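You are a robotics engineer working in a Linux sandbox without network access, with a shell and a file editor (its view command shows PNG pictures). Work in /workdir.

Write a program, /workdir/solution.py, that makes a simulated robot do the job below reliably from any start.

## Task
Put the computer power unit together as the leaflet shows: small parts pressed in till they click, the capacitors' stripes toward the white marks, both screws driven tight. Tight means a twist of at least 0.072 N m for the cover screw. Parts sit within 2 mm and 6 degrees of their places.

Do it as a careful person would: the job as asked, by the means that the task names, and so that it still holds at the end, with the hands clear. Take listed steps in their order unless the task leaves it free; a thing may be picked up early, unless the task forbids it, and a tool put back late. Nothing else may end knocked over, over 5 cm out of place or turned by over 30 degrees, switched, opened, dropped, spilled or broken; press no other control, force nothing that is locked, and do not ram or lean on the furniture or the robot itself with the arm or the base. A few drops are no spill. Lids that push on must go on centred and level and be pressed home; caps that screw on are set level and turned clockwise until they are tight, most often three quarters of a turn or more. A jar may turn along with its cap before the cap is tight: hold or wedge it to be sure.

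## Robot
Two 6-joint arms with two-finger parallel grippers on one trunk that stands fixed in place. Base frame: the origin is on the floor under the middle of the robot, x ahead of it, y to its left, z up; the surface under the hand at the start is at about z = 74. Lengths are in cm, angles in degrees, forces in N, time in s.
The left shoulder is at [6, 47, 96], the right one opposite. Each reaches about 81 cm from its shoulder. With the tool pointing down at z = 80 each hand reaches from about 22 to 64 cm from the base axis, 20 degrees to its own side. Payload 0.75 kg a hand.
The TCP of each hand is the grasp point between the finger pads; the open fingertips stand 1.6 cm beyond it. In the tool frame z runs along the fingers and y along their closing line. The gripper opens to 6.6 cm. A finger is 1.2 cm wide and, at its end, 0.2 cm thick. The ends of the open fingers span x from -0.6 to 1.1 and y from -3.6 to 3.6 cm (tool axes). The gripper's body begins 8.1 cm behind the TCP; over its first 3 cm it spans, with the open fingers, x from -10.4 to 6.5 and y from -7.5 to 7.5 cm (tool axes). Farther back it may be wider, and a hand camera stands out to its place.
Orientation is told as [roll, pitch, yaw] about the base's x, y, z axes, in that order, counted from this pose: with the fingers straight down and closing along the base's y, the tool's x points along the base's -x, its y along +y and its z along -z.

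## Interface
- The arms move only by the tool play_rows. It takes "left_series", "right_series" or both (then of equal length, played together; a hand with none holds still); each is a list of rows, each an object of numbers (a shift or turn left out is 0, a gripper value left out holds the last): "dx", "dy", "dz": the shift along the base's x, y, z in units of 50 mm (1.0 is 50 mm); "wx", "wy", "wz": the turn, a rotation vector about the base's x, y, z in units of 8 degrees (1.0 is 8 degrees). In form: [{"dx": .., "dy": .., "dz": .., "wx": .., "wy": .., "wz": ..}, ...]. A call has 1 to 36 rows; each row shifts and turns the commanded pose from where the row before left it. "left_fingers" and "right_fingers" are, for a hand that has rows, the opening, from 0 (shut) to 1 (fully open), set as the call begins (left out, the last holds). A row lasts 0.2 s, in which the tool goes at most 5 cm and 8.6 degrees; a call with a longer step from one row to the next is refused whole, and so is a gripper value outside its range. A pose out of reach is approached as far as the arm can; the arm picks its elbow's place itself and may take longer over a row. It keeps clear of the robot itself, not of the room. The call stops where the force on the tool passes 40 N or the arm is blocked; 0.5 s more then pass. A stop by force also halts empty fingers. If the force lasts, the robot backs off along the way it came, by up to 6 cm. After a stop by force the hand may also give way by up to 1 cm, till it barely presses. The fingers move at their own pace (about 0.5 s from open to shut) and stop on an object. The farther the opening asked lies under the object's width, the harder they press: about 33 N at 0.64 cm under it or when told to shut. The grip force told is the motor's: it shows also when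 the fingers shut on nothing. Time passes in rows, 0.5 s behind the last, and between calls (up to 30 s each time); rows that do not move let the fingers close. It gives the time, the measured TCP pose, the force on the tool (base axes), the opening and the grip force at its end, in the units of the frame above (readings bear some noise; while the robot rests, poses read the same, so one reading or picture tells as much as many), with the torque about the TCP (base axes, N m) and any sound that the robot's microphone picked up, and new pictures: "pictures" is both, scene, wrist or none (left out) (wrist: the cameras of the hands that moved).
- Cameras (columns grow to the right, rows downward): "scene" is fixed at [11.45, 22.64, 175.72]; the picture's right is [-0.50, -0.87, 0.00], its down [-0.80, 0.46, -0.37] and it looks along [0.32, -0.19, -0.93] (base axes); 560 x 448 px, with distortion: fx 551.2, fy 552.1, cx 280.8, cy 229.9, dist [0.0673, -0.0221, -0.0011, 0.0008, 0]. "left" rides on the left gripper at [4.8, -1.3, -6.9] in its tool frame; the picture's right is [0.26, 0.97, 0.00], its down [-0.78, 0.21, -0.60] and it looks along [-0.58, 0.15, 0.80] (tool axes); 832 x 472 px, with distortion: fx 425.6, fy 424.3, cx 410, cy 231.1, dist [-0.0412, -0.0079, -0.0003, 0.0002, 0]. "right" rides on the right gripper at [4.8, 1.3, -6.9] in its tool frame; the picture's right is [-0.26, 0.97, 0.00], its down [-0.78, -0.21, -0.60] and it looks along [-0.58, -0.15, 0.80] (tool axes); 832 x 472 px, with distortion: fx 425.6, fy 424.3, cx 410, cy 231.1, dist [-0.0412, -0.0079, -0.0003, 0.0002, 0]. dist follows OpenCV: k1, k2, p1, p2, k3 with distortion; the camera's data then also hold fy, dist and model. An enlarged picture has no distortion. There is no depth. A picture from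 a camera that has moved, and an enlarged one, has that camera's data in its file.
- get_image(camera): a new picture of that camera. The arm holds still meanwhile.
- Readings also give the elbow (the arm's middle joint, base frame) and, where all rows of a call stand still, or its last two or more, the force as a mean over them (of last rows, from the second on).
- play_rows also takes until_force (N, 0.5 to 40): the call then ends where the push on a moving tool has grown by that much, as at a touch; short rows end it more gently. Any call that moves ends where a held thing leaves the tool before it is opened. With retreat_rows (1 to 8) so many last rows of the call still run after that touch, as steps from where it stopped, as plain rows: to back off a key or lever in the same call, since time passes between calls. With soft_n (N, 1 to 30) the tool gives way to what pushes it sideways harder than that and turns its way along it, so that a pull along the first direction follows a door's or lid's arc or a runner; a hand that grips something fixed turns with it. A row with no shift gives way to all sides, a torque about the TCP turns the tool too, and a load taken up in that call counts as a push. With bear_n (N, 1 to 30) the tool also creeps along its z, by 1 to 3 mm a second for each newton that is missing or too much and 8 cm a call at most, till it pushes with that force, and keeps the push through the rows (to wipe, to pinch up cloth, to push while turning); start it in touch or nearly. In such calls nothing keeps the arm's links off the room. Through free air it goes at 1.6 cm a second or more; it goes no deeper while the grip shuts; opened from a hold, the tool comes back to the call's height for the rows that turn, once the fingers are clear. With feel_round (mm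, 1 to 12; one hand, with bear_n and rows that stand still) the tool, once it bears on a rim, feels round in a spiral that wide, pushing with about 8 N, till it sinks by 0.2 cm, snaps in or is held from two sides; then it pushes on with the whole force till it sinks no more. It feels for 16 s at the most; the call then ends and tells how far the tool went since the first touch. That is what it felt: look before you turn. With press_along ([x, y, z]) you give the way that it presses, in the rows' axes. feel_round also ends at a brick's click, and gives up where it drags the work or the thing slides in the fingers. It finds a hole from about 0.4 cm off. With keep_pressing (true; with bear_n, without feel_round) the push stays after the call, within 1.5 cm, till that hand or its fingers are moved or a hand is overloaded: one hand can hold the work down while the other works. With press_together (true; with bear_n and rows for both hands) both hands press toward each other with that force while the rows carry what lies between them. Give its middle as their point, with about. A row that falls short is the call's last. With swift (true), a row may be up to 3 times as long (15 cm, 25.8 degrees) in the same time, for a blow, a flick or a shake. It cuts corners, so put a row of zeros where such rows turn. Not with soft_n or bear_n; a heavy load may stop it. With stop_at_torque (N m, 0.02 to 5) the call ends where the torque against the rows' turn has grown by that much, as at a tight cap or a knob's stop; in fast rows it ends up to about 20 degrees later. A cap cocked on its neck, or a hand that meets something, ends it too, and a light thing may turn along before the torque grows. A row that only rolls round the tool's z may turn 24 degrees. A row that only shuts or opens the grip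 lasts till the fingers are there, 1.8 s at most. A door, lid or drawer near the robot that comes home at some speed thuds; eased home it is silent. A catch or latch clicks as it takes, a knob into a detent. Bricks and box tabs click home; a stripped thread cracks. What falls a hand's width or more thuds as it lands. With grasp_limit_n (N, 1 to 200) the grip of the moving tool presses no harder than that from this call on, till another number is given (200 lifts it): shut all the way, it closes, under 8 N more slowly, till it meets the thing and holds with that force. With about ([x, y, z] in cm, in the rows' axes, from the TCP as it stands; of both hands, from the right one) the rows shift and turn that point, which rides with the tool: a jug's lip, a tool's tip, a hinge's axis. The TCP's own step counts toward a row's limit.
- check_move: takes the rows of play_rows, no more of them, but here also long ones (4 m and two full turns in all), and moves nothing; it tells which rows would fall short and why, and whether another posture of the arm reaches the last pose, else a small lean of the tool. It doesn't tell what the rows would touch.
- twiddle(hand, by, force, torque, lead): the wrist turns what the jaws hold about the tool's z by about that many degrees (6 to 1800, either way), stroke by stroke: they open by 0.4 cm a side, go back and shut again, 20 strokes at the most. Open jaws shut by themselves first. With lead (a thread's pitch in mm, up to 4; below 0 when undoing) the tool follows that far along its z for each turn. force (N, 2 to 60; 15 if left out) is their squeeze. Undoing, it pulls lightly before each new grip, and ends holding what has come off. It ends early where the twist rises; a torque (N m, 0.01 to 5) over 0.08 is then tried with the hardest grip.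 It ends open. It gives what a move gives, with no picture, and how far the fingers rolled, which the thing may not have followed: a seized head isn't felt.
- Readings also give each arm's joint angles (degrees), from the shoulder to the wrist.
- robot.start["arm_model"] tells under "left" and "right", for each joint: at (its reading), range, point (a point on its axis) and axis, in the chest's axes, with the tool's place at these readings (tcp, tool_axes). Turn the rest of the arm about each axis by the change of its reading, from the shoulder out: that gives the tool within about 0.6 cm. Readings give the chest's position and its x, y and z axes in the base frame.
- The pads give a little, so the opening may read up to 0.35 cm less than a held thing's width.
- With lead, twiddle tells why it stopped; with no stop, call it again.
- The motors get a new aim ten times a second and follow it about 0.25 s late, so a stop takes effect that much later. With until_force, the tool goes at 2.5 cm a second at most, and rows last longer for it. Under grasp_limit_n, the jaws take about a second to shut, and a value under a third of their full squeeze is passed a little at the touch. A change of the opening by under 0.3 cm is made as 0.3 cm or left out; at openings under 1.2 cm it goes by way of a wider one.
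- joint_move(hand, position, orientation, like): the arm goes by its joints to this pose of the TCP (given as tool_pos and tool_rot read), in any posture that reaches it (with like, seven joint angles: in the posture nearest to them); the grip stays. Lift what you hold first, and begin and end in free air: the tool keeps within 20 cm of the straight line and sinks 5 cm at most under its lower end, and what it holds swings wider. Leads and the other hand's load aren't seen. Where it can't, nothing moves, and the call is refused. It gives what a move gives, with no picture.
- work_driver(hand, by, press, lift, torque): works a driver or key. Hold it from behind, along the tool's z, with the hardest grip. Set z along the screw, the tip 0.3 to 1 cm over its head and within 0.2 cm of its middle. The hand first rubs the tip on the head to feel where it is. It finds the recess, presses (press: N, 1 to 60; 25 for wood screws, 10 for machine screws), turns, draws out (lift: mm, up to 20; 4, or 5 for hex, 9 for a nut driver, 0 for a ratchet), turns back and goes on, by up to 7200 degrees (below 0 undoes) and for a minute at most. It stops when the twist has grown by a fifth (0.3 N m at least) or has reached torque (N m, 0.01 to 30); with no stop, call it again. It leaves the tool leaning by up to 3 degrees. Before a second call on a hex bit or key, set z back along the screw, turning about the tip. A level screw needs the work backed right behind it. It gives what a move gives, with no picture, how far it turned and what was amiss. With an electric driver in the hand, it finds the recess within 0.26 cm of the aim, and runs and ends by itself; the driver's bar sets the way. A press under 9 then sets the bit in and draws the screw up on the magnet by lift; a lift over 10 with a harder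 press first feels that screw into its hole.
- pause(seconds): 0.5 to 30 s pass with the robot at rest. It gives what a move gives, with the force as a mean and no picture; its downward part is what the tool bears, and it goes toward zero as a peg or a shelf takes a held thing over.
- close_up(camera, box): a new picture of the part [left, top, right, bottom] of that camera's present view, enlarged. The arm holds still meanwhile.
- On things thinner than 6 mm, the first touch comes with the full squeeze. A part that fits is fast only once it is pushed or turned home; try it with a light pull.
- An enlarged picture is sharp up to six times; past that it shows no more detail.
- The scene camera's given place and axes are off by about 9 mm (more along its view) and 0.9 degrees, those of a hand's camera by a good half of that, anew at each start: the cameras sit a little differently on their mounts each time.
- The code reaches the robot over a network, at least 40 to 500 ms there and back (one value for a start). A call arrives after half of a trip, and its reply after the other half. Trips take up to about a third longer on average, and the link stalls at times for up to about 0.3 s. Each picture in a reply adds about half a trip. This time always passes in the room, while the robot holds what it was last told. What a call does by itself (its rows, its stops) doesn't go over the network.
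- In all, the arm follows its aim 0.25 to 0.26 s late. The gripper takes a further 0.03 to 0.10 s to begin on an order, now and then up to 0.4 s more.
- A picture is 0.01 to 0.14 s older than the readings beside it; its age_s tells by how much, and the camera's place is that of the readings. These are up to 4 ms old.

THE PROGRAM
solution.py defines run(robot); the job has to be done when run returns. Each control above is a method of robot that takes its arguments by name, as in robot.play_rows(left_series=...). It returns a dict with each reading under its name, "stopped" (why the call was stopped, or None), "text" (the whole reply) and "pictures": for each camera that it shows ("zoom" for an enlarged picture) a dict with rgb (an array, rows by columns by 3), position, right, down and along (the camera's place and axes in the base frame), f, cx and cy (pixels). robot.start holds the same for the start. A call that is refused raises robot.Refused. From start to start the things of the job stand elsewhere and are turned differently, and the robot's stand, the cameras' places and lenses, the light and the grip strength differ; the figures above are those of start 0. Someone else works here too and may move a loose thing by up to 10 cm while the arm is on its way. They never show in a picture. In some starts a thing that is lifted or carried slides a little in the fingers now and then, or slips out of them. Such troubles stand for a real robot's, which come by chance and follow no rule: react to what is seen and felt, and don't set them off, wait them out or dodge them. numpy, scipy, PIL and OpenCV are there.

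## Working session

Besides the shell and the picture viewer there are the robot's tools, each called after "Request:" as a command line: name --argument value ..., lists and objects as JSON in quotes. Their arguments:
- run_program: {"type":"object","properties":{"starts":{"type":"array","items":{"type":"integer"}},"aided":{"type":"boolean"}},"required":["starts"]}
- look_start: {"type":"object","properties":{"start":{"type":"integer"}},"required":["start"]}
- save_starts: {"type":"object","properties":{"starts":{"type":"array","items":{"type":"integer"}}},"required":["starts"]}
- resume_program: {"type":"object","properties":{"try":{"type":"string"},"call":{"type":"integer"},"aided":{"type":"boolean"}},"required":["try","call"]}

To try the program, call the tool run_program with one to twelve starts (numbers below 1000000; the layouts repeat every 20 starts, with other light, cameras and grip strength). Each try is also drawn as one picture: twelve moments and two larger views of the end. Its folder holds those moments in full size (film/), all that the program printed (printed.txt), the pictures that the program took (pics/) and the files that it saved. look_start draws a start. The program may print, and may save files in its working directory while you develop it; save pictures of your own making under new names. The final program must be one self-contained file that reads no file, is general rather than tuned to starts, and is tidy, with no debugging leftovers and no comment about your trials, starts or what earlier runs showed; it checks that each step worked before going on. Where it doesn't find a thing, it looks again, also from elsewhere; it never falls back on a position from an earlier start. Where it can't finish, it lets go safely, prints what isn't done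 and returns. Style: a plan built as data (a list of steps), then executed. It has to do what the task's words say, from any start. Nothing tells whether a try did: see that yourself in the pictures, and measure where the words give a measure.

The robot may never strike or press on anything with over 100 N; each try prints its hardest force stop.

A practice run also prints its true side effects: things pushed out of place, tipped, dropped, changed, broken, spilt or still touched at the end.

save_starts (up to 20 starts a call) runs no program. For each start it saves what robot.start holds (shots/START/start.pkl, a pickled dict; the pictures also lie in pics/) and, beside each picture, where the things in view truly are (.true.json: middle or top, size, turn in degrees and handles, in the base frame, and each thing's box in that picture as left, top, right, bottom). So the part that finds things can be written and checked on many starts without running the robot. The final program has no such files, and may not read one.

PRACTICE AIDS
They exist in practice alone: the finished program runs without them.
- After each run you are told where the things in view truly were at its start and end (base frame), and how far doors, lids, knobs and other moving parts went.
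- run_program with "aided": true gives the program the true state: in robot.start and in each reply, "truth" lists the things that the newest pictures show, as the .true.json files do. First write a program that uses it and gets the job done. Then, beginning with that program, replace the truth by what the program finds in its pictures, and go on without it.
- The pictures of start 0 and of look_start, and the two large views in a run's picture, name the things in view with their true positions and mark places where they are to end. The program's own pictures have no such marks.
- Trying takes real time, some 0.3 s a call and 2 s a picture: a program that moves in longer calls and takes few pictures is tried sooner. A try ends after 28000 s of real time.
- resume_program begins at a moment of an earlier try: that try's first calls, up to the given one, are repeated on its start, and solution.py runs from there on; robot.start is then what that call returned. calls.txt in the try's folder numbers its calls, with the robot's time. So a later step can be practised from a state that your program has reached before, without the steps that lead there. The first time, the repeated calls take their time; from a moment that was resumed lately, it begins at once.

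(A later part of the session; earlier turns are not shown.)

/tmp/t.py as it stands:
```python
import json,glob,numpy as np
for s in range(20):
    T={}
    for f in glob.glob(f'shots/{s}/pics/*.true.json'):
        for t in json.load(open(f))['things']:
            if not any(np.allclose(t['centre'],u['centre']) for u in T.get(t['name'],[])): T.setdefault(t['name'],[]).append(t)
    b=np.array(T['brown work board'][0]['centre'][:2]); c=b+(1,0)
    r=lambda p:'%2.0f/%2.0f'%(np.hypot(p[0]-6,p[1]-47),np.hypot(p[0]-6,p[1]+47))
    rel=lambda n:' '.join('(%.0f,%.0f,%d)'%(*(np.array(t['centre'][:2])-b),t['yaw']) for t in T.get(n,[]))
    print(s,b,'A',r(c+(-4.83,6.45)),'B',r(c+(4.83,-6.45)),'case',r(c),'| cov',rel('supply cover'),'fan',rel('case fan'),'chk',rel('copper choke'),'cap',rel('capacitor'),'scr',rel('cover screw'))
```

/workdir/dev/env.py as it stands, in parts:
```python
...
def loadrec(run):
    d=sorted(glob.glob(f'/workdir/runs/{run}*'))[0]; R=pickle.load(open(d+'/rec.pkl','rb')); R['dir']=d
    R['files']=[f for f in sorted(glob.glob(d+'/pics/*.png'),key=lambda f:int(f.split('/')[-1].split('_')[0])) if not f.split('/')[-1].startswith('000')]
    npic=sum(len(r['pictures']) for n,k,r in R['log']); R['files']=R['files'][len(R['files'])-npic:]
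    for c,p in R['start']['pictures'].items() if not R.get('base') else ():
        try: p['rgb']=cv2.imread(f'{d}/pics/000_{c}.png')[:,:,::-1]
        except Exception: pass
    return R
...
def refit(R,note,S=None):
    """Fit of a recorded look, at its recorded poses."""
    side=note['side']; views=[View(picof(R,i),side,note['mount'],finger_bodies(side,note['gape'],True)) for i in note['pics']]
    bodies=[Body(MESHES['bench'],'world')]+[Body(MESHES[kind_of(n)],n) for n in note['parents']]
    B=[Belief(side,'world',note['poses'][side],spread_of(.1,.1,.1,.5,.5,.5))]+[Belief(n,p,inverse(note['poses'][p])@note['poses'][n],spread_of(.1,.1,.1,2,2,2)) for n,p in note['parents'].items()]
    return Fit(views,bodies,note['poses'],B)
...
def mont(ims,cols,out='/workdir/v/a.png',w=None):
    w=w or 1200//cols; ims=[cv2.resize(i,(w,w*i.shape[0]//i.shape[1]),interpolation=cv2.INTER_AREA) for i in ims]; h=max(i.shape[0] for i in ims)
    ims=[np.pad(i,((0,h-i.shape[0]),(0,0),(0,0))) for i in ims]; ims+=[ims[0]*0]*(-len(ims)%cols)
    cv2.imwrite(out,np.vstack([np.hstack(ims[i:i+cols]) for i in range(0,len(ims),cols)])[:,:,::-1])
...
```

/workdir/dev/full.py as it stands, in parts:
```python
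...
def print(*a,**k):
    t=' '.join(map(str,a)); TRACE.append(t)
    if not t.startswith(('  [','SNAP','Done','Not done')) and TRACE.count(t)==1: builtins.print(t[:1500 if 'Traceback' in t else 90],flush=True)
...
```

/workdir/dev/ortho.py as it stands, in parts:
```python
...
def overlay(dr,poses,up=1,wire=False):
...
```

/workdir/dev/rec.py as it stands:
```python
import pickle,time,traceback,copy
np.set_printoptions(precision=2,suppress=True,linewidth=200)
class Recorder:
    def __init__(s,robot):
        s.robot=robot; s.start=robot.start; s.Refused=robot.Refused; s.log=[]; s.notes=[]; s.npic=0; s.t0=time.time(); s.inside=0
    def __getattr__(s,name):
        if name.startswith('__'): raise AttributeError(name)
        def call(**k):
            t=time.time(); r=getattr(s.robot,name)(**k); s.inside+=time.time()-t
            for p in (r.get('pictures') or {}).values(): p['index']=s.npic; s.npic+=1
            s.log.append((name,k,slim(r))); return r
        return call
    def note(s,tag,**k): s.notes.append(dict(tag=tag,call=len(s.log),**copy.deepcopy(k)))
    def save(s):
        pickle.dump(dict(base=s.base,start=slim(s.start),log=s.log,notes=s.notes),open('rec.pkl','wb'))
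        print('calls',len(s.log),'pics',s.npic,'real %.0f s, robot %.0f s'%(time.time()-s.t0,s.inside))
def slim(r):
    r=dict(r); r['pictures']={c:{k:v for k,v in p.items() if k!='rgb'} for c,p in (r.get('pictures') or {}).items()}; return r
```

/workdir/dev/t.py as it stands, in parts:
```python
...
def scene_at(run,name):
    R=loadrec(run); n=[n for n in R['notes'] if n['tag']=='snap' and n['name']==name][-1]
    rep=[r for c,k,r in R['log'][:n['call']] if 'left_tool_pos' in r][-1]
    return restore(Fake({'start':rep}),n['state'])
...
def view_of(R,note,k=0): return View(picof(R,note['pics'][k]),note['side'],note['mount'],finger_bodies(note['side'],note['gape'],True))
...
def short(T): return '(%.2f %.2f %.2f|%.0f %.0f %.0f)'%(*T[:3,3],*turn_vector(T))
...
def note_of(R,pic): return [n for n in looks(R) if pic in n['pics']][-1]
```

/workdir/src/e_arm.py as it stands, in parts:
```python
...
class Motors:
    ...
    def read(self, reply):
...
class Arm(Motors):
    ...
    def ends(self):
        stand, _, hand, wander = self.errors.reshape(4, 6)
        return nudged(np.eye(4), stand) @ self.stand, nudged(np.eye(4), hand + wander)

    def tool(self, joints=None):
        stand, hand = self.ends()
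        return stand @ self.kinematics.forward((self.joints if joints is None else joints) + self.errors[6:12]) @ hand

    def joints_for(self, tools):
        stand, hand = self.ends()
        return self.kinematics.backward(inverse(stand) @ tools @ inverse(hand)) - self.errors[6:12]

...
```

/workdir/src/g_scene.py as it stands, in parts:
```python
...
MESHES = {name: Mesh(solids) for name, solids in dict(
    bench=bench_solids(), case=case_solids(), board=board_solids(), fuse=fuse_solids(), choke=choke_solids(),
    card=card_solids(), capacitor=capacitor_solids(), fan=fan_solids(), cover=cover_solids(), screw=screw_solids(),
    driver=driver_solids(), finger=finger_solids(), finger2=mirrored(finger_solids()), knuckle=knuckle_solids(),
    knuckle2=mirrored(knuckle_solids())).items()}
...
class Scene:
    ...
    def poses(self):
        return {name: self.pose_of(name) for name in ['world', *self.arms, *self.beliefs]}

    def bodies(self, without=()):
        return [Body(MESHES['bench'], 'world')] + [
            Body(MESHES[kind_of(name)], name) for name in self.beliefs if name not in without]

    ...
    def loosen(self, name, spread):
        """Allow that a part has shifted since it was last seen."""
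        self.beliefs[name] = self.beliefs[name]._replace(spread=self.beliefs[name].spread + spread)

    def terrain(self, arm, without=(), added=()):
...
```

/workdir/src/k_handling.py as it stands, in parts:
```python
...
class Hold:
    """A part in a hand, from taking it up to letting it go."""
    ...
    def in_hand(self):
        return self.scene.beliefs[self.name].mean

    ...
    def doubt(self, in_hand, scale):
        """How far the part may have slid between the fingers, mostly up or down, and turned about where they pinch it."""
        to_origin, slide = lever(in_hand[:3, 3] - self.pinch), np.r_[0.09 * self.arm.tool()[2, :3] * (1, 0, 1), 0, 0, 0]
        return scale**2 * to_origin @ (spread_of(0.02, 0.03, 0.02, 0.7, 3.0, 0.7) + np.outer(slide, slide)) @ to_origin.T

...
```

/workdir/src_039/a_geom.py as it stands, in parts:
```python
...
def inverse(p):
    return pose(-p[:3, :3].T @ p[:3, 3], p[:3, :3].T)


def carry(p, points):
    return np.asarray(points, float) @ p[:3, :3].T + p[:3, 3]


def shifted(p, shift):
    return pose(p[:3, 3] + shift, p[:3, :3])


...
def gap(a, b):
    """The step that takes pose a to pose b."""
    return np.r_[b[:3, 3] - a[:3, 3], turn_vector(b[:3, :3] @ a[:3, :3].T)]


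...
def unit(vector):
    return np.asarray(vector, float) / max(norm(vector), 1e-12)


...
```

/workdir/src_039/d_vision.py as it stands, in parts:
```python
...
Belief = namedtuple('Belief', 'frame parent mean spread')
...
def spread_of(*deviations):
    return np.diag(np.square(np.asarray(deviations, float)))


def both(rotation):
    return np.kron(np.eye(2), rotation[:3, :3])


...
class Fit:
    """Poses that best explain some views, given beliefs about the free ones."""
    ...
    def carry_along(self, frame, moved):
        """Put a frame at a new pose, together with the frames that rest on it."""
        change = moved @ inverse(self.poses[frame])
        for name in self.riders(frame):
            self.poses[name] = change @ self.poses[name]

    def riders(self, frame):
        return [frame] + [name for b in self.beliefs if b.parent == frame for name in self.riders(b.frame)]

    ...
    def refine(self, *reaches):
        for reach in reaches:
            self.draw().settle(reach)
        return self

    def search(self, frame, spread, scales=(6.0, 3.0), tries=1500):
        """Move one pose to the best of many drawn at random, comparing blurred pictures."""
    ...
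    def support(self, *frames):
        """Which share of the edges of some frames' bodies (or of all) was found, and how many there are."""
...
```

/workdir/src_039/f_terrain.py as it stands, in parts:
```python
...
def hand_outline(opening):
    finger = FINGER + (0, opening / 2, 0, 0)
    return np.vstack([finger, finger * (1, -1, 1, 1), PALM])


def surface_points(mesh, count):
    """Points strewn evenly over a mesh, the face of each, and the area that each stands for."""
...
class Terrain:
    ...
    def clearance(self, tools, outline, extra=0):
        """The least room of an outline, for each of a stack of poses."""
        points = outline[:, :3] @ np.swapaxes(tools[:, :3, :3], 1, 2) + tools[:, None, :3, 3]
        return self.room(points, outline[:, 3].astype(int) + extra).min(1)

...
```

View /workdir/v/a.png

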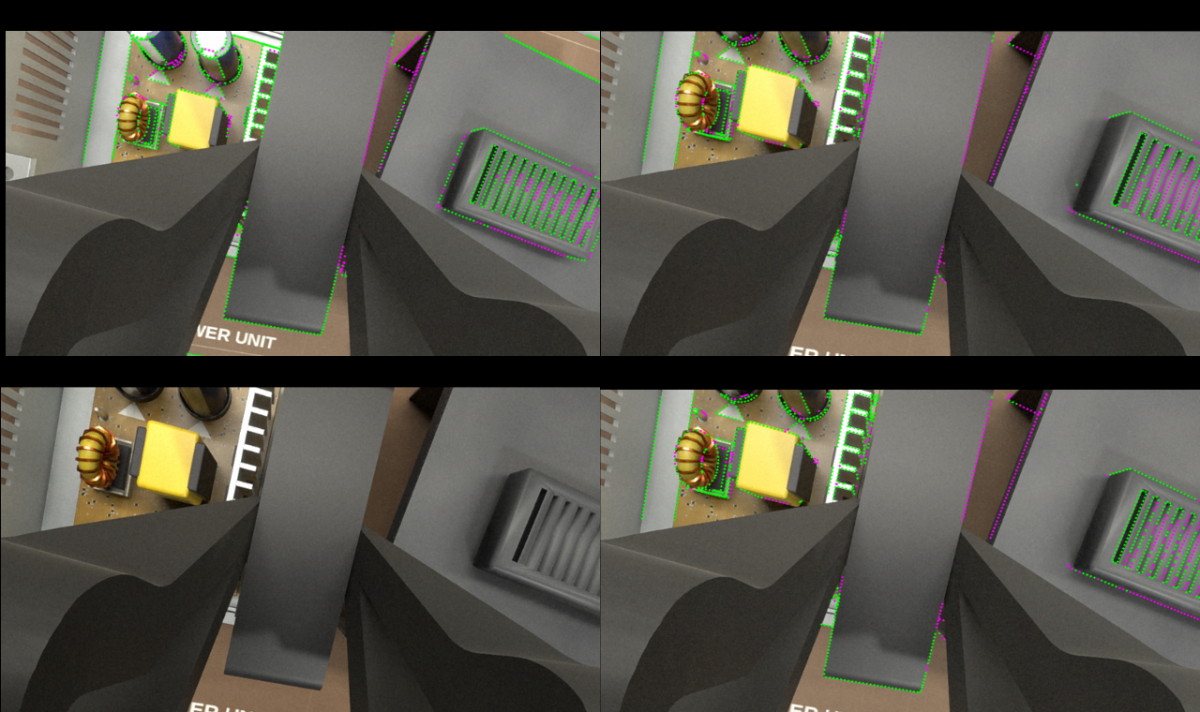

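```bash
cd /workdir && export OMP_NUM_THREADS=1 OPENBLAS_NUM_THREADS=1 && cat >> dev/t.py <<'E'
def scene_after(run,snap,pic):
    """the scene of a snapshot, with poses and readings as of a later look"""
    R=loadrec(run); S=scene_at(run,snap); n=note_of(R,pic); P=n['poses']
    rep=[r for c,k,r in R['log'][:n['call']] if 'left_tool_pos' in r][-1]
    for a in S.arms.values():
        a.read(rep); a.stand=P[a.side]@inverse(a.tool())@a.ends()[0]; a.errors[:6]=0
    S.beliefs={k:Belief(k,p,inverse(P[p])@P[k],spread_of(.1,.1,.1,2,2,2)) for k,p in n['parents'].items()}
    return R,S
E
cat > /tmp/a.py <<'E'
exec(open('/workdir/dev/t.py').read())
R,S=scene_after('043_start35','s7',176); arm=S.arms['left']; T=S.terrain(arm)
mesh=MESHES['fan']; pts=carry(S.beliefs['fan'].mean,surface_points(mesh,int(45*mesh.radius))[0])
out=np.vstack([hand_outline(arm.opening),np.c_[pts,np.ones(len(pts))]])
for l in (0,1.5,3,5,7,9,12):
    t=shifted(arm.tool(),l*Z); print(l,arm.joints_for(t).round(),[round(float(T.clearance(t[None],out,m)[0]),2) for m in (0,1,2)])
E
python3 /tmp/a.py
```

```text
0 [  64.   59.   30.  -24.   80. -113.] [-3.31, -3.47, -3.79]
1.5 [  64.   59.   27.  -24.   83. -114.] [-1.81, -1.97, -2.29]
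3 [  64.   61.   21.  -24.   87. -116.] [-0.31, -0.47, -0.79]
5 [64. nan nan nan nan nan] [1.69, 1.53, 1.21]
7 [64. nan nan nan nan nan] [3.69, 3.53, 3.21]
9 [64. nan nan nan nan nan] [5.69, 5.53, 5.21]
12 [64. nan nan nan nan nan] [8.69, 8.53, 8.21]
```

```bash
cd /workdir && export OMP_NUM_THREADS=1 OPENBLAS_NUM_THREADS=1 && rm -f v/a.png && grep -n "def refit" -A8 dev/env.py | head -14; cat > /tmp/a.py <<'E'
exec(open('/workdir/dev/t.py').read())
R,S=scene_after('043_start38','s6',183); arm=S.arms['left']; name='capacitor 2'
n3=note_of(R,183); n=note_of(R,184); arm.mount=n['mount']
rep=[r for c,k,r in R['log'][:n['call']] if 'left_tool_pos' in r][-1]; arm.read(rep)
for k in S.beliefs: S.beliefs[k]=S.beliefs[k]._replace(spread=spread_of(.03,.03,.03,.3,.3,.3))
H=Hold.__new__(Hold); H.scene,H.arm,H.name=S,arm,name; H.pinch=carry(H.in_hand(),np.array([0,0,3.0]))
base=S.beliefs[name]; ims=[]
for shift,mult in ((3,0),(3,1),(3,4),(3,16),(6,1)):
    S.beliefs[name]=base; S.loosen(name,H.doubt(H.in_hand(),shift))
    v=[view_of(R,n,-1)]; t=time.time()
    f=Fit(v,S.bodies(),S.poses(),[Belief('left','world',arm.tool(),spread_of(.06,.06,.06,.3,.3,.3)),*S.beliefs.values()]).refine(10,6,4)
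    if mult:
        axes=both(f.poses['left']); f=Fit(v,f.bodies,f.poses,f.beliefs).search(name,mult*axes@S.beliefs[name].spread@axes.T,(12,6)).refine(8,5,4)
    print(shift,mult,np.round(f.support(name),2),round(f.support('world',*f.riders('case'))[0],2),short(inverse(f.poses['case'])@f.poses[name]),round(time.time()-t,1))
    ims.append(cv2.resize(overlay(f.drawings[0],f.poses)[40:400,200:640],None,fx=.9,fy=.9))
mont(ims,3)
E
python3 /tmp/a.py
```

```text
20:def refit(R,note,S=None):
21-    """Fit of a recorded look, at its recorded poses."""
22-    side=note['side']; views=[View(picof(R,i),side,note['mount'],finger_bodies(side,note['gape'],True)) for i in note['pics']]
23-    bodies=[Body(MESHES['bench'],'world')]+[Body(MESHES[kind_of(n)],n) for n in note['parents']]
24-    B=[Belief(side,'world',note['poses'][side],spread_of(.1,.1,.1,.5,.5,.5))]+[Belief(n,p,inverse(note['poses'][p])@note['poses'][n],spread_of(.1,.1,.1,2,2,2)) for n,p in note['parents'].items()]
25-    return Fit(views,bodies,note['poses'],B)
26-def looks(R): return [n for n in R['notes'] if n['tag']=='look']
27-def mont(ims,cols,out='/workdir/v/a.png',w=None):
28-    w=w or 1200//cols; ims=[cv2.resize(i,(w,w*i.shape[0]//i.shape[1]),interpolation=cv2.INTER_AREA) for i in ims]; h=max(i.shape[0] for i in ims)
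3 0 [  0.62 131.8 ] 0.66 (4.01 3.10 1.43|-0 2 1) 0.4
3 1 [  0.68 139.15] 0.66 (4.28 3.10 1.56|-0 -1 -0) 0.9
3 4 [  0.81 142.2 ] 0.67 (4.66 3.02 1.71|-2 -7 0) 0.9
3 16 [  0.8  148.65] 0.67 (4.65 3.01 1.70|-2 -7 0) 0.9
6 1 [  0.82 145.1 ] 0.67 (4.71 3.06 1.76|-1 -7 0) 0.9
```

```bash
cd /workdir && export OMP_NUM_THREADS=1 OPENBLAS_NUM_THREADS=1 && rm -f v/a.png && cat > /tmp/a.py <<'E'
exec(open('/workdir/dev/t.py').read())
R=loadrec('043_start38'); ims=[]
for p in (181,183):
  n=note_of(R,p); f0=refit(R,n); P=n['poses']
  print(p,'board',short(inverse(P['case'])@P['board']),'case',short(P['case']))
  ray=unit(P['capacitor 2'][:3,3]-(P['left']@n['mount'])[:3,3])
  for d in (0,0.2,0.4,0.6,-0.2):
    f=refit(R,n); f.carry_along('left',shifted(P['left'],-d*ray)); f.beliefs[0]=Belief('left','world',f.poses['left'],spread_of(.3,.3,.3,1,1,1)); f.refine(6,4,4)
    print('  start',d,'hand moved',gap(P['left'],f.poses['left']),'reg',np.round([f.support(k)[0] for k in ('world','case','board','capacitor 1','choke','capacitor 2')],2),'cap',short(inverse(f.poses['board'])@f.poses['capacitor 2']),'board',short(inverse(f.poses['case'])@f.poses['board']))
    if p==183 and d in (0,0.4): ims.append(overlay(f.drawings[-1],f.poses))
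mont(ims,1,w=1100)
E
python3 /tmp/a.py
```

```text
181 board (0.06 0.64 1.09|-0 -0 0) case (1.00 0.00 0.04|0 0 -0)
  start 0 hand moved [-0.02 -0.01  0.06 -0.14 -0.13 -0.05] reg [0.84 0.82 0.67 0.86 0.79 0.86] cap (4.36 2.55 2.47|-1 2 -0) board (0.09 0.65 1.10|0 -1 0)
  start 0.2 hand moved [-0.02 -0.01  0.06 -0.14 -0.14 -0.05] reg [0.84 0.82 0.68 0.85 0.8  0.86] cap (4.37 2.54 2.47|-1 2 -0) board (0.09 0.65 1.10|0 -1 0)
  start 0.4 hand moved [-0.03  0.01  0.06 -0.22 -0.17 -0.06] reg [0.84 0.76 0.67 0.84 0.79 0.86] cap (4.37 2.56 2.45|-2 2 -0) board (0.11 0.73 1.05|-1 -1 0)
  start 0.6 hand moved [ 0.01  0.03  0.16 -0.57  0.21 -0.11] reg [0.82 0.56 0.65 0.44 0.79 0.86] cap (4.39 2.57 2.50|-2 2 -0) board (0.29 0.67 1.22|-0 -4 -0)
  start -0.2 hand moved [ 0.01 -0.02  0.02  0.02  0.08 -0.02] reg [0.84 0.82 0.68 0.85 0.76 0.86] cap (4.37 2.55 2.46|-1 2 -0) board (0.09 0.65 1.09|0 -1 0)
183 board (0.06 0.62 1.10|-0 -0 0) case (1.01 -0.01 0.05|0 -0 -0)
  start 0 hand moved [ 0.08 -0.03  0.04  0.4   0.98  0.07] reg [0.75 0.76 0.63 0.84 0.79 0.83] cap (4.28 2.57 -0.00|-1 -0 1) board (0.08 0.60 1.13|1 -1 0)
  start 0.2 hand moved [ 0.03 -0.02  0.1  -0.09  0.53 -0.03] reg [0.72 0.75 0.64 0.78 0.79 0.83] cap (4.28 2.57 0.00|-1 -0 1) board (0.07 0.60 1.14|1 -1 0)
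  start 0.4 hand moved [ 0.03 -0.02  0.16 -0.11  0.6  -0.04] reg [0.74 0.68 0.58 0.38 0.77 0.83] cap (4.38 2.55 0.17|0 -1 0) board (0.01 0.58 1.09|-1 -0 1)
  start 0.6 hand moved [-0.    0.1   0.33 -0.25  0.6  -0.06] reg [0.74 0.28 0.52 0.4  0.77 0.83] cap (4.43 2.59 0.40|-1 -2 0) board (0.05 0.73 1.16|-0 -1 0)
  start -0.2 hand moved [ 0.09 -0.03  0.02  0.32  0.99  0.06] reg [0.75 0.76 0.63 0.78 0.79 0.83] cap (4.28 2.57 -0.02|-1 -0 1) board (0.08 0.61 1.12|1 -1 0)
```

```bash
cd /workdir && export OMP_NUM_THREADS=1 OPENBLAS_NUM_THREADS=1 && cp -r src src_043 && cat dev/ed.py && sed -n 1,78p src/a_geom.py && grep -n "def is_big" -A3 src/h_search.py
```

```text
def sub(f,a,b,n=1):
    f='/workdir/'+f; s=open(f).read(); assert s.count(a)>=1,(f,a); open(f,'w').write(s.replace(a,b) if n==0 else s.replace(a,b,n))
def between(f,a,b,new):
    f='/workdir/'+f; s=open(f).read(); i=s.index(a); j=s.index(b,i) if b else len(s); open(f,'w').write(s[:i]+new+s[j:])
import contextlib
import itertools
import math
from collections import namedtuple

import cv2
import numpy as np
from scipy.spatial import ConvexHull
from scipy.spatial.transform import Rotation

# ---------------------------------------------------------------- geometry
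# Lengths are in cm and angles in degrees; a pose is a 4 x 4 matrix.

X, Y, Z = np.eye(3)


def turn(vector):
    """Rotation matrix of a rotation vector."""
    return cv2.Rodrigues(np.radians(np.asarray(vector, float)))[0]


def turn_vector(matrix):
    return Rotation.from_matrix(matrix[:3, :3]).as_rotvec(degrees=True)


def pose(position=(0, 0, 0), rotation=None):
    result = np.eye(4)
    result[:3, 3] = position
    if rotation is not None:
        result[:3, :3] = rotation
    return result


def inverse(p):
    return pose(-p[:3, :3].T @ p[:3, 3], p[:3, :3].T)


def carry(p, points):
    return np.asarray(points, float) @ p[:3, :3].T + p[:3, 3]


def shifted(p, shift):
    return pose(p[:3, 3] + shift, p[:3, :3])


def nudged(p, step):
    """The pose shifted by step[:3] and turned about its own origin by step[3:]."""
    return pose(p[:3, 3] + step[:3], turn(step[3:]) @ p[:3, :3])


def gap(a, b):
    """The step that takes pose a to pose b."""
    return np.r_[b[:3, 3] - a[:3, 3], turn_vector(b[:3, :3] @ a[:3, :3].T)]


def norm(vector):
    return float(np.linalg.norm(vector))


def unit(vector):
    return np.asarray(vector, float) / max(norm(vector), 1e-12)


def wrapped(angle):
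    return (angle + 180.0) % 360.0 - 180.0


def heading(vector):
    return math.degrees(math.atan2(vector[1], vector[0]))


DOWN = turn(180 * Y)


def tool_rotation(yaw, lean=0.0, roll=0.0):
    """Fingers down, turned by yaw; a lean over 0 lowers the camera's side."""
    return turn(yaw * Z) @ turn(-lean * Y) @ turn(roll * X) @ DOWN

29:def is_big(kind):
30-    return MESHES[kind].radius > 4
31-
32-
```

```bash
cd /workdir && cat src/h_search.py
```

```text
# ---------------------------------------------------------------- finding loose parts


def lying(kind, rotation):
    """The pose in which a part rests on the bench, turned like this, with its middle over the origin."""
    points, middle = MESHES[kind].points @ rotation.T, rotation @ MESHES[kind].middle
    return pose((-middle[0], -middle[1], -points[:, 2].min()), rotation)


UPRIGHT = np.eye(3)
END_FOR_END = pose((0, 0, 4.0), turn(180 * X))
LETTERING = (-13.0, 0.8, 8.5)
# The paint that gives each loose part away, and the ways in which it can rest.
LOOSE = {
    'cover': ('slate', [lying('cover', UPRIGHT)]),
    'fan': ('black', [lying('fan', UPRIGHT)]),
    'capacitor': ('blue', [lying('capacitor', turn(-90 * Y)), lying('capacitor', UPRIGHT)]),
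    'choke': ('copper', [lying('choke', turn(94 * X)), lying('choke', UPRIGHT)]),
    'screw': ('zinc', [lying('screw', turn(80 * X))]),
    'board': ('ochre', [lying('board', UPRIGHT)]),
    'fuse': ('ivory', [lying('fuse', UPRIGHT)]),
    'card': ('green', [lying('card', turn(-90 * Y))]),
}
TONE_WIDTHS = {'brown': (0.4, 0.1, 0.04), 'copper': (0.45, 0.35, 0.16), 'blue': (0.45, 0.25, 0.09),
               'orange': (0.6, 0.3, 0.12), 'black': (0.5, 0.11, 0.04), 'slate': (0.55, 0.11, 0.04)}
Sighting = namedtuple('Sighting', 'match area support edges belief')


def is_big(kind):
    return MESHES[kind].radius > 4


def has_paint(indices, *paints):
    return np.isin(indices, [list(PAINTS).index(paint) for paint in paints])


def widened(mask, size):
    return cv2.dilate(mask.astype(np.uint8), np.ones((size, size), np.uint8)) > 0


class Evidence:
    """How much better than the bare bench or table each paint explains the pixels of a view."""

    def __init__(self, drawing, poses):
        self.view, self.poses, self.maps = drawing.view, poses, {}
        ground = self.view.on_level(poses, np.indices(drawing.paint.shape)[::-1].transpose(1, 2, 0), 0.0)
        beyond = np.maximum(np.abs(ground[..., 0]) - 15, np.abs(ground[..., 1]) - 38)
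        bench, brown = has_paint(drawing.paint, 'brown', 'line'), tones(PAINTS['brown'][:3])
        table = has_paint(drawing.paint, 'table') & (beyond < 18) & (ground[..., 0] > -15)
        self.bare = ~widened(~(bench | table), 5) & ~widened(drawing.hidden, 15)
        reddish = np.abs(self.view.tones[..., 1] - 0.43) < 0.24
        self.tones = self.view.tones + brown - self.usual(self.view.tones, bench & reddish, brown + 0.2 * X)
        grey = self.usual(self.tones, table & (beyond < 5) & (self.tones[..., 0] > brown[0]), tones((175, 175, 170)))
        self.ground = np.where(bench, self.likelihood('brown'), self.likeness(grey, (0.25, 0.1, 0.04)))
        printed = (np.abs(ground[..., 0] - LETTERING[0]) < LETTERING[1]) & (np.abs(ground[..., 1]) < LETTERING[2])
        self.weights = np.float32(self.bare * np.where(printed, 0.4, 1.0))

    def usual(self, image, region, default):
        values = image[region & self.bare][::7]
        return np.median(values, 0) if len(values) > 70 else default

    def likeness(self, tone, widths):
        misses = (self.tones - tone) / np.float32(widths)
        return np.log(np.exp(-0.5 * np.einsum('ijk,ijk->ij', misses, misses)) + 0.03)

    def likelihood(self, paint):
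        return self.likeness(tones(PAINTS[paint][:3]), TONE_WIDTHS.get(paint, (0.7, 0.13, 0.05)))

    def of(self, paint):
        """From -1, where a pixel is surely bare, to 1, where it surely has this paint."""
        if paint not in self.maps:
            self.maps[paint] = np.float32(np.clip((self.likelihood(paint) - self.ground) / 2.5, -1, 1) * self.weights)
        return self.maps[paint]

    def hot_spots(self, kind, rest, count):
        """Places on the bench where much of a part's main paint shows, in patches rather than in thin lines."""
        mesh = MESHES[kind]
        height = carry(rest, mesh.middle)[2] * (1.2 if is_big(kind) else 1.0)
        ground = corners(np.arange(-16, 16, 0.1), np.arange(-40, 41, 0.1), [height]).reshape(320, -1, 3)
        pixels = self.view.project(self.poses, ground)
        seen = np.maximum(look_up(self.of(LOOSE[kind][0]), pixels), -0.2) * self.view.holds(pixels)
        patches = cv2.morphologyEx(seen, cv2.MORPH_OPEN, cv2.getStructuringElement(cv2.MORPH_ELLIPSE, (5, 5)))
        heat = cv2.GaussianBlur(0.3 * seen + 0.7 * patches, (0, 0), 3.4 * mesh.radius)
        spots = []
        for _ in range(count):
            _, peak, _, (column, row) = cv2.minMaxLoc(heat)
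            if peak > 0.08:
                spots.append(ground[row, column] * (1, 1, 0))
            cv2.circle(heat, (column, row), int(12 * mesh.radius), -1, -1)
        return spots

    def cover(self, kind, places):
        """For each of a stack of poses: how much of a part's outline has its paints, in square cm."""
        mesh = MESHES[kind]
        points, face, area = surface_points(mesh, 260)
        local = inverse(self.view.camera(self.poses)) @ places
        turned = np.swapaxes(local[:, :3, :3], 1, 2)
        points = points @ turned + local[:, None, :3, 3]
        facing = -np.einsum('ijk,ijk->ij', mesh.normals[face] @ turned, points) / np.linalg.norm(points, axis=2)
        pixels = self.view.pixels(points)
        total = np.zeros(len(places))
        for paint in np.unique(mesh.paint[face]):
            mine = mesh.paint[face] == paint
            seen = look_up(self.of(list(PAINTS)[paint]), pixels[:, mine]) * self.view.holds(pixels[:, mine])
            total += area * (seen * np.maximum(facing[:, mine], 0)).sum(1)
        return total

    def best_place(self, kind, rest, spot, yaws):
        """The pose near a spot in which a part best fills what shows there."""
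        reach, yaws = 0.6 * MESHES[kind].radius, np.asarray(yaws, float)
        for sweep in (12.0, 4.0, 0.0):
            shifts = spot + corners(*[np.linspace(-reach, reach, 7)] * 2, [0])
            places = np.repeat([pose(rotation=turn(yaw * Z)) @ rest for yaw in yaws], len(shifts), 0)
            places[:, :3, 3] += np.tile(shifts, (len(yaws), 1))
            scores = self.cover(kind, places)
            best = int(np.argmax(scores))
            spot, reach = shifts[best % len(shifts)], reach / 3
            yaws = yaws[best // len(shifts)] + np.linspace(-sweep, sweep, 7)
        return places[best]


def agreement(fit, evidence, name):
    """How well a part's paints show inside its outline and stop there (up to 1), and its area in square cm."""
    def mean(values, region):
        return values[region].sum() / max(evidence.weights[region].sum(), 1)

    drawing = next(drawing for drawing in fit.drawings if drawing.view is evidence.view)
    mine = drawing.owner == [body.frame for body in drawing.bodies].index(name)
    if not mine.any():
        return 0.0, 0.0
    shown = sum(evidence.of(list(PAINTS)[paint]) * (drawing.paint == paint) for paint in np.unique(drawing.paint[mine]))
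    inside, outside = (cv2.distanceTransform(np.uint8(mask), cv2.DIST_L2, 3) * drawing.depth[mine].mean() / drawing.view.f
                       for mask in (mine, ~mine))
    spill = mean(evidence.of(LOOSE[kind_of(name)][0]), (outside > 0.15) & (outside < 0.6))
    area = np.square(drawing.depth[mine & evidence.bare] / drawing.view.f).sum()
    return mean(shown, inside > 0.07) - max(spill + 0.45, 0), float(area)


def resting_doubt(kind):
    return (1, 1, 0.04, 0.3, 0.3, 8) if is_big(kind) else (0.3, 0.3, 0.06, 4, 4, 10)


def evidence_in(scene, view, without=()):
    poses = scene.poses()
    return Evidence(Drawing(view, scene.bodies(without), poses), poses)


def sightings(scene, evidence, name, rest, spot):
    """The ways in which a part may rest near a spot, each fitted to the picture, the best first."""
    kind, found = kind_of(name), []
    others = [body._replace(blind=body.frame != 'world') for body in scene.bodies([name])]
    for yaws in np.arange(0, 180 if kind == 'cover' else 360, 15).reshape(2, -1):
        place = evidence.best_place(kind, rest, spot, yaws)
        belief = Belief(name, 'world', place, spread_of(*resting_doubt(kind)))
        fit = Fit([evidence.view], others + [Body(MESHES[kind], name)], {**evidence.poses, name: place}, [belief])
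        if is_big(kind):
            fit.search(name, spread_of(1, 1, 0.01, 0.1, 0.1, 8), (8, 4), 600).refine(8)
        fit.refine(5, 3)
        match, area = agreement(fit, evidence, name)
        found.append(Sighting(match, area, *fit.support(name), fit.belief(name)))
    return sorted(found, key=merit, reverse=True)


def merit(sighting):
    return sighting.match * sighting.area * sighting.support


def plausible(sighting, kind, strict):
    """Whether a sighting is worth a closer look or, if strict, can be believed. Print on the bench is much like a screw."""
    middle = carry(sighting.belief.mean, MESHES[kind].middle)
    area, match, support, edges = (0.45, 0.75 if kind == 'screw' else 0.58, 0.66, 24) if strict else (0.2, 0.4, 0.5, 6)
    return (sighting.area > area * MESHES[kind].radius**2 * (0.5 if is_big(kind) else 1.0) and sighting.match > match
            and sighting.support > support and sighting.edges > edges and abs(middle[0]) < 17 and abs(middle[1]) < 42)


def spot_part(scene, arm, view, name):
    """Look for a missing part in a view, and confirm it enlarged; tells whether it was found."""
    kind, evidence = kind_of(name), evidence_in(scene, view)
    rests = LOOSE[kind][1]
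    hunches = [sightings(scene, evidence, name, rest, spot)[0] for rest in rests
               for spot in evidence.hot_spots(kind, rest, 2 if is_big(kind) else 4)]
    tried = []
    for hunch in sorted(hunches, key=merit, reverse=True):
        spot = carry(hunch.belief.mean, MESHES[kind].middle) * (1, 1, 0)
        if not plausible(hunch, kind, False) or any(norm(spot - other) < 1.5 for other in tried):
            continue
        tried.append(spot)
        close = evidence_in(scene, scene.view(arm, scene.outline_of(name, 2.0, hunch.belief.mean)))
        best = max((sightings(scene, close, name, rest, spot)[0] for rest in rests), key=merit)
        if plausible(best, kind, True):
            scene.beliefs[name] = best.belief._replace(spread=best.belief.spread + spread_of(0.15, 0.15, 0.02, 0.5, 0.5, 1))
            return True
    return False


def facing_shown(scene, view, name):
    """The pose of a fan or capacitor, turned round where its marks say so; None if no marked face is in sight."""
    place = scene.pose_of(name)
    eye = carry(inverse(place), view.camera(scene.poses())[:3, 3]) - MESHES[kind_of(name)].middle
    circle = np.array([turn(angle * Z) @ -X for angle in range(0, 360, 4)])

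    def shades(points):
        pixels = view.project(scene.poses(), carry(place, points))
        return look_up(view.tones, pixels) if view.holds(pixels, 3).all() else None

    if kind_of(name) == 'fan':
        hub = shades(0.8 * circle @ turn(90 * X) + (0, math.copysign(1.3, eye[1]), 4.05))
        if hub is None or abs(unit(eye)[1]) < 0.35:
            return None
        return place if (np.median(hub[:, 1]) > 0.6) == (eye[1] > 0) else place @ pose(rotation=turn(180 * Z))
    if eye[2] < 0:
        place, eye = place @ END_FOR_END, eye * (1, -1, -1)
    rim, disc = shades(0.92 * circle + 4 * Z), shades(0.45 * circle + 4 * Z)
    if rim is None or unit(eye - 2 * Z)[2] < 0.35:
        return None
    pale = sum(np.roll(rim[:, 0] + 0.5 * rim[:, 1], k) for k in range(-5, 6)) / 11
    if pale.max() - np.median(pale) + np.median(disc[:, 1]) - np.median(rim[:, 1]) < 0.65:
        return place @ END_FOR_END
    return place @ pose(rotation=turn(4 * np.argmax(pale) * Z))
```

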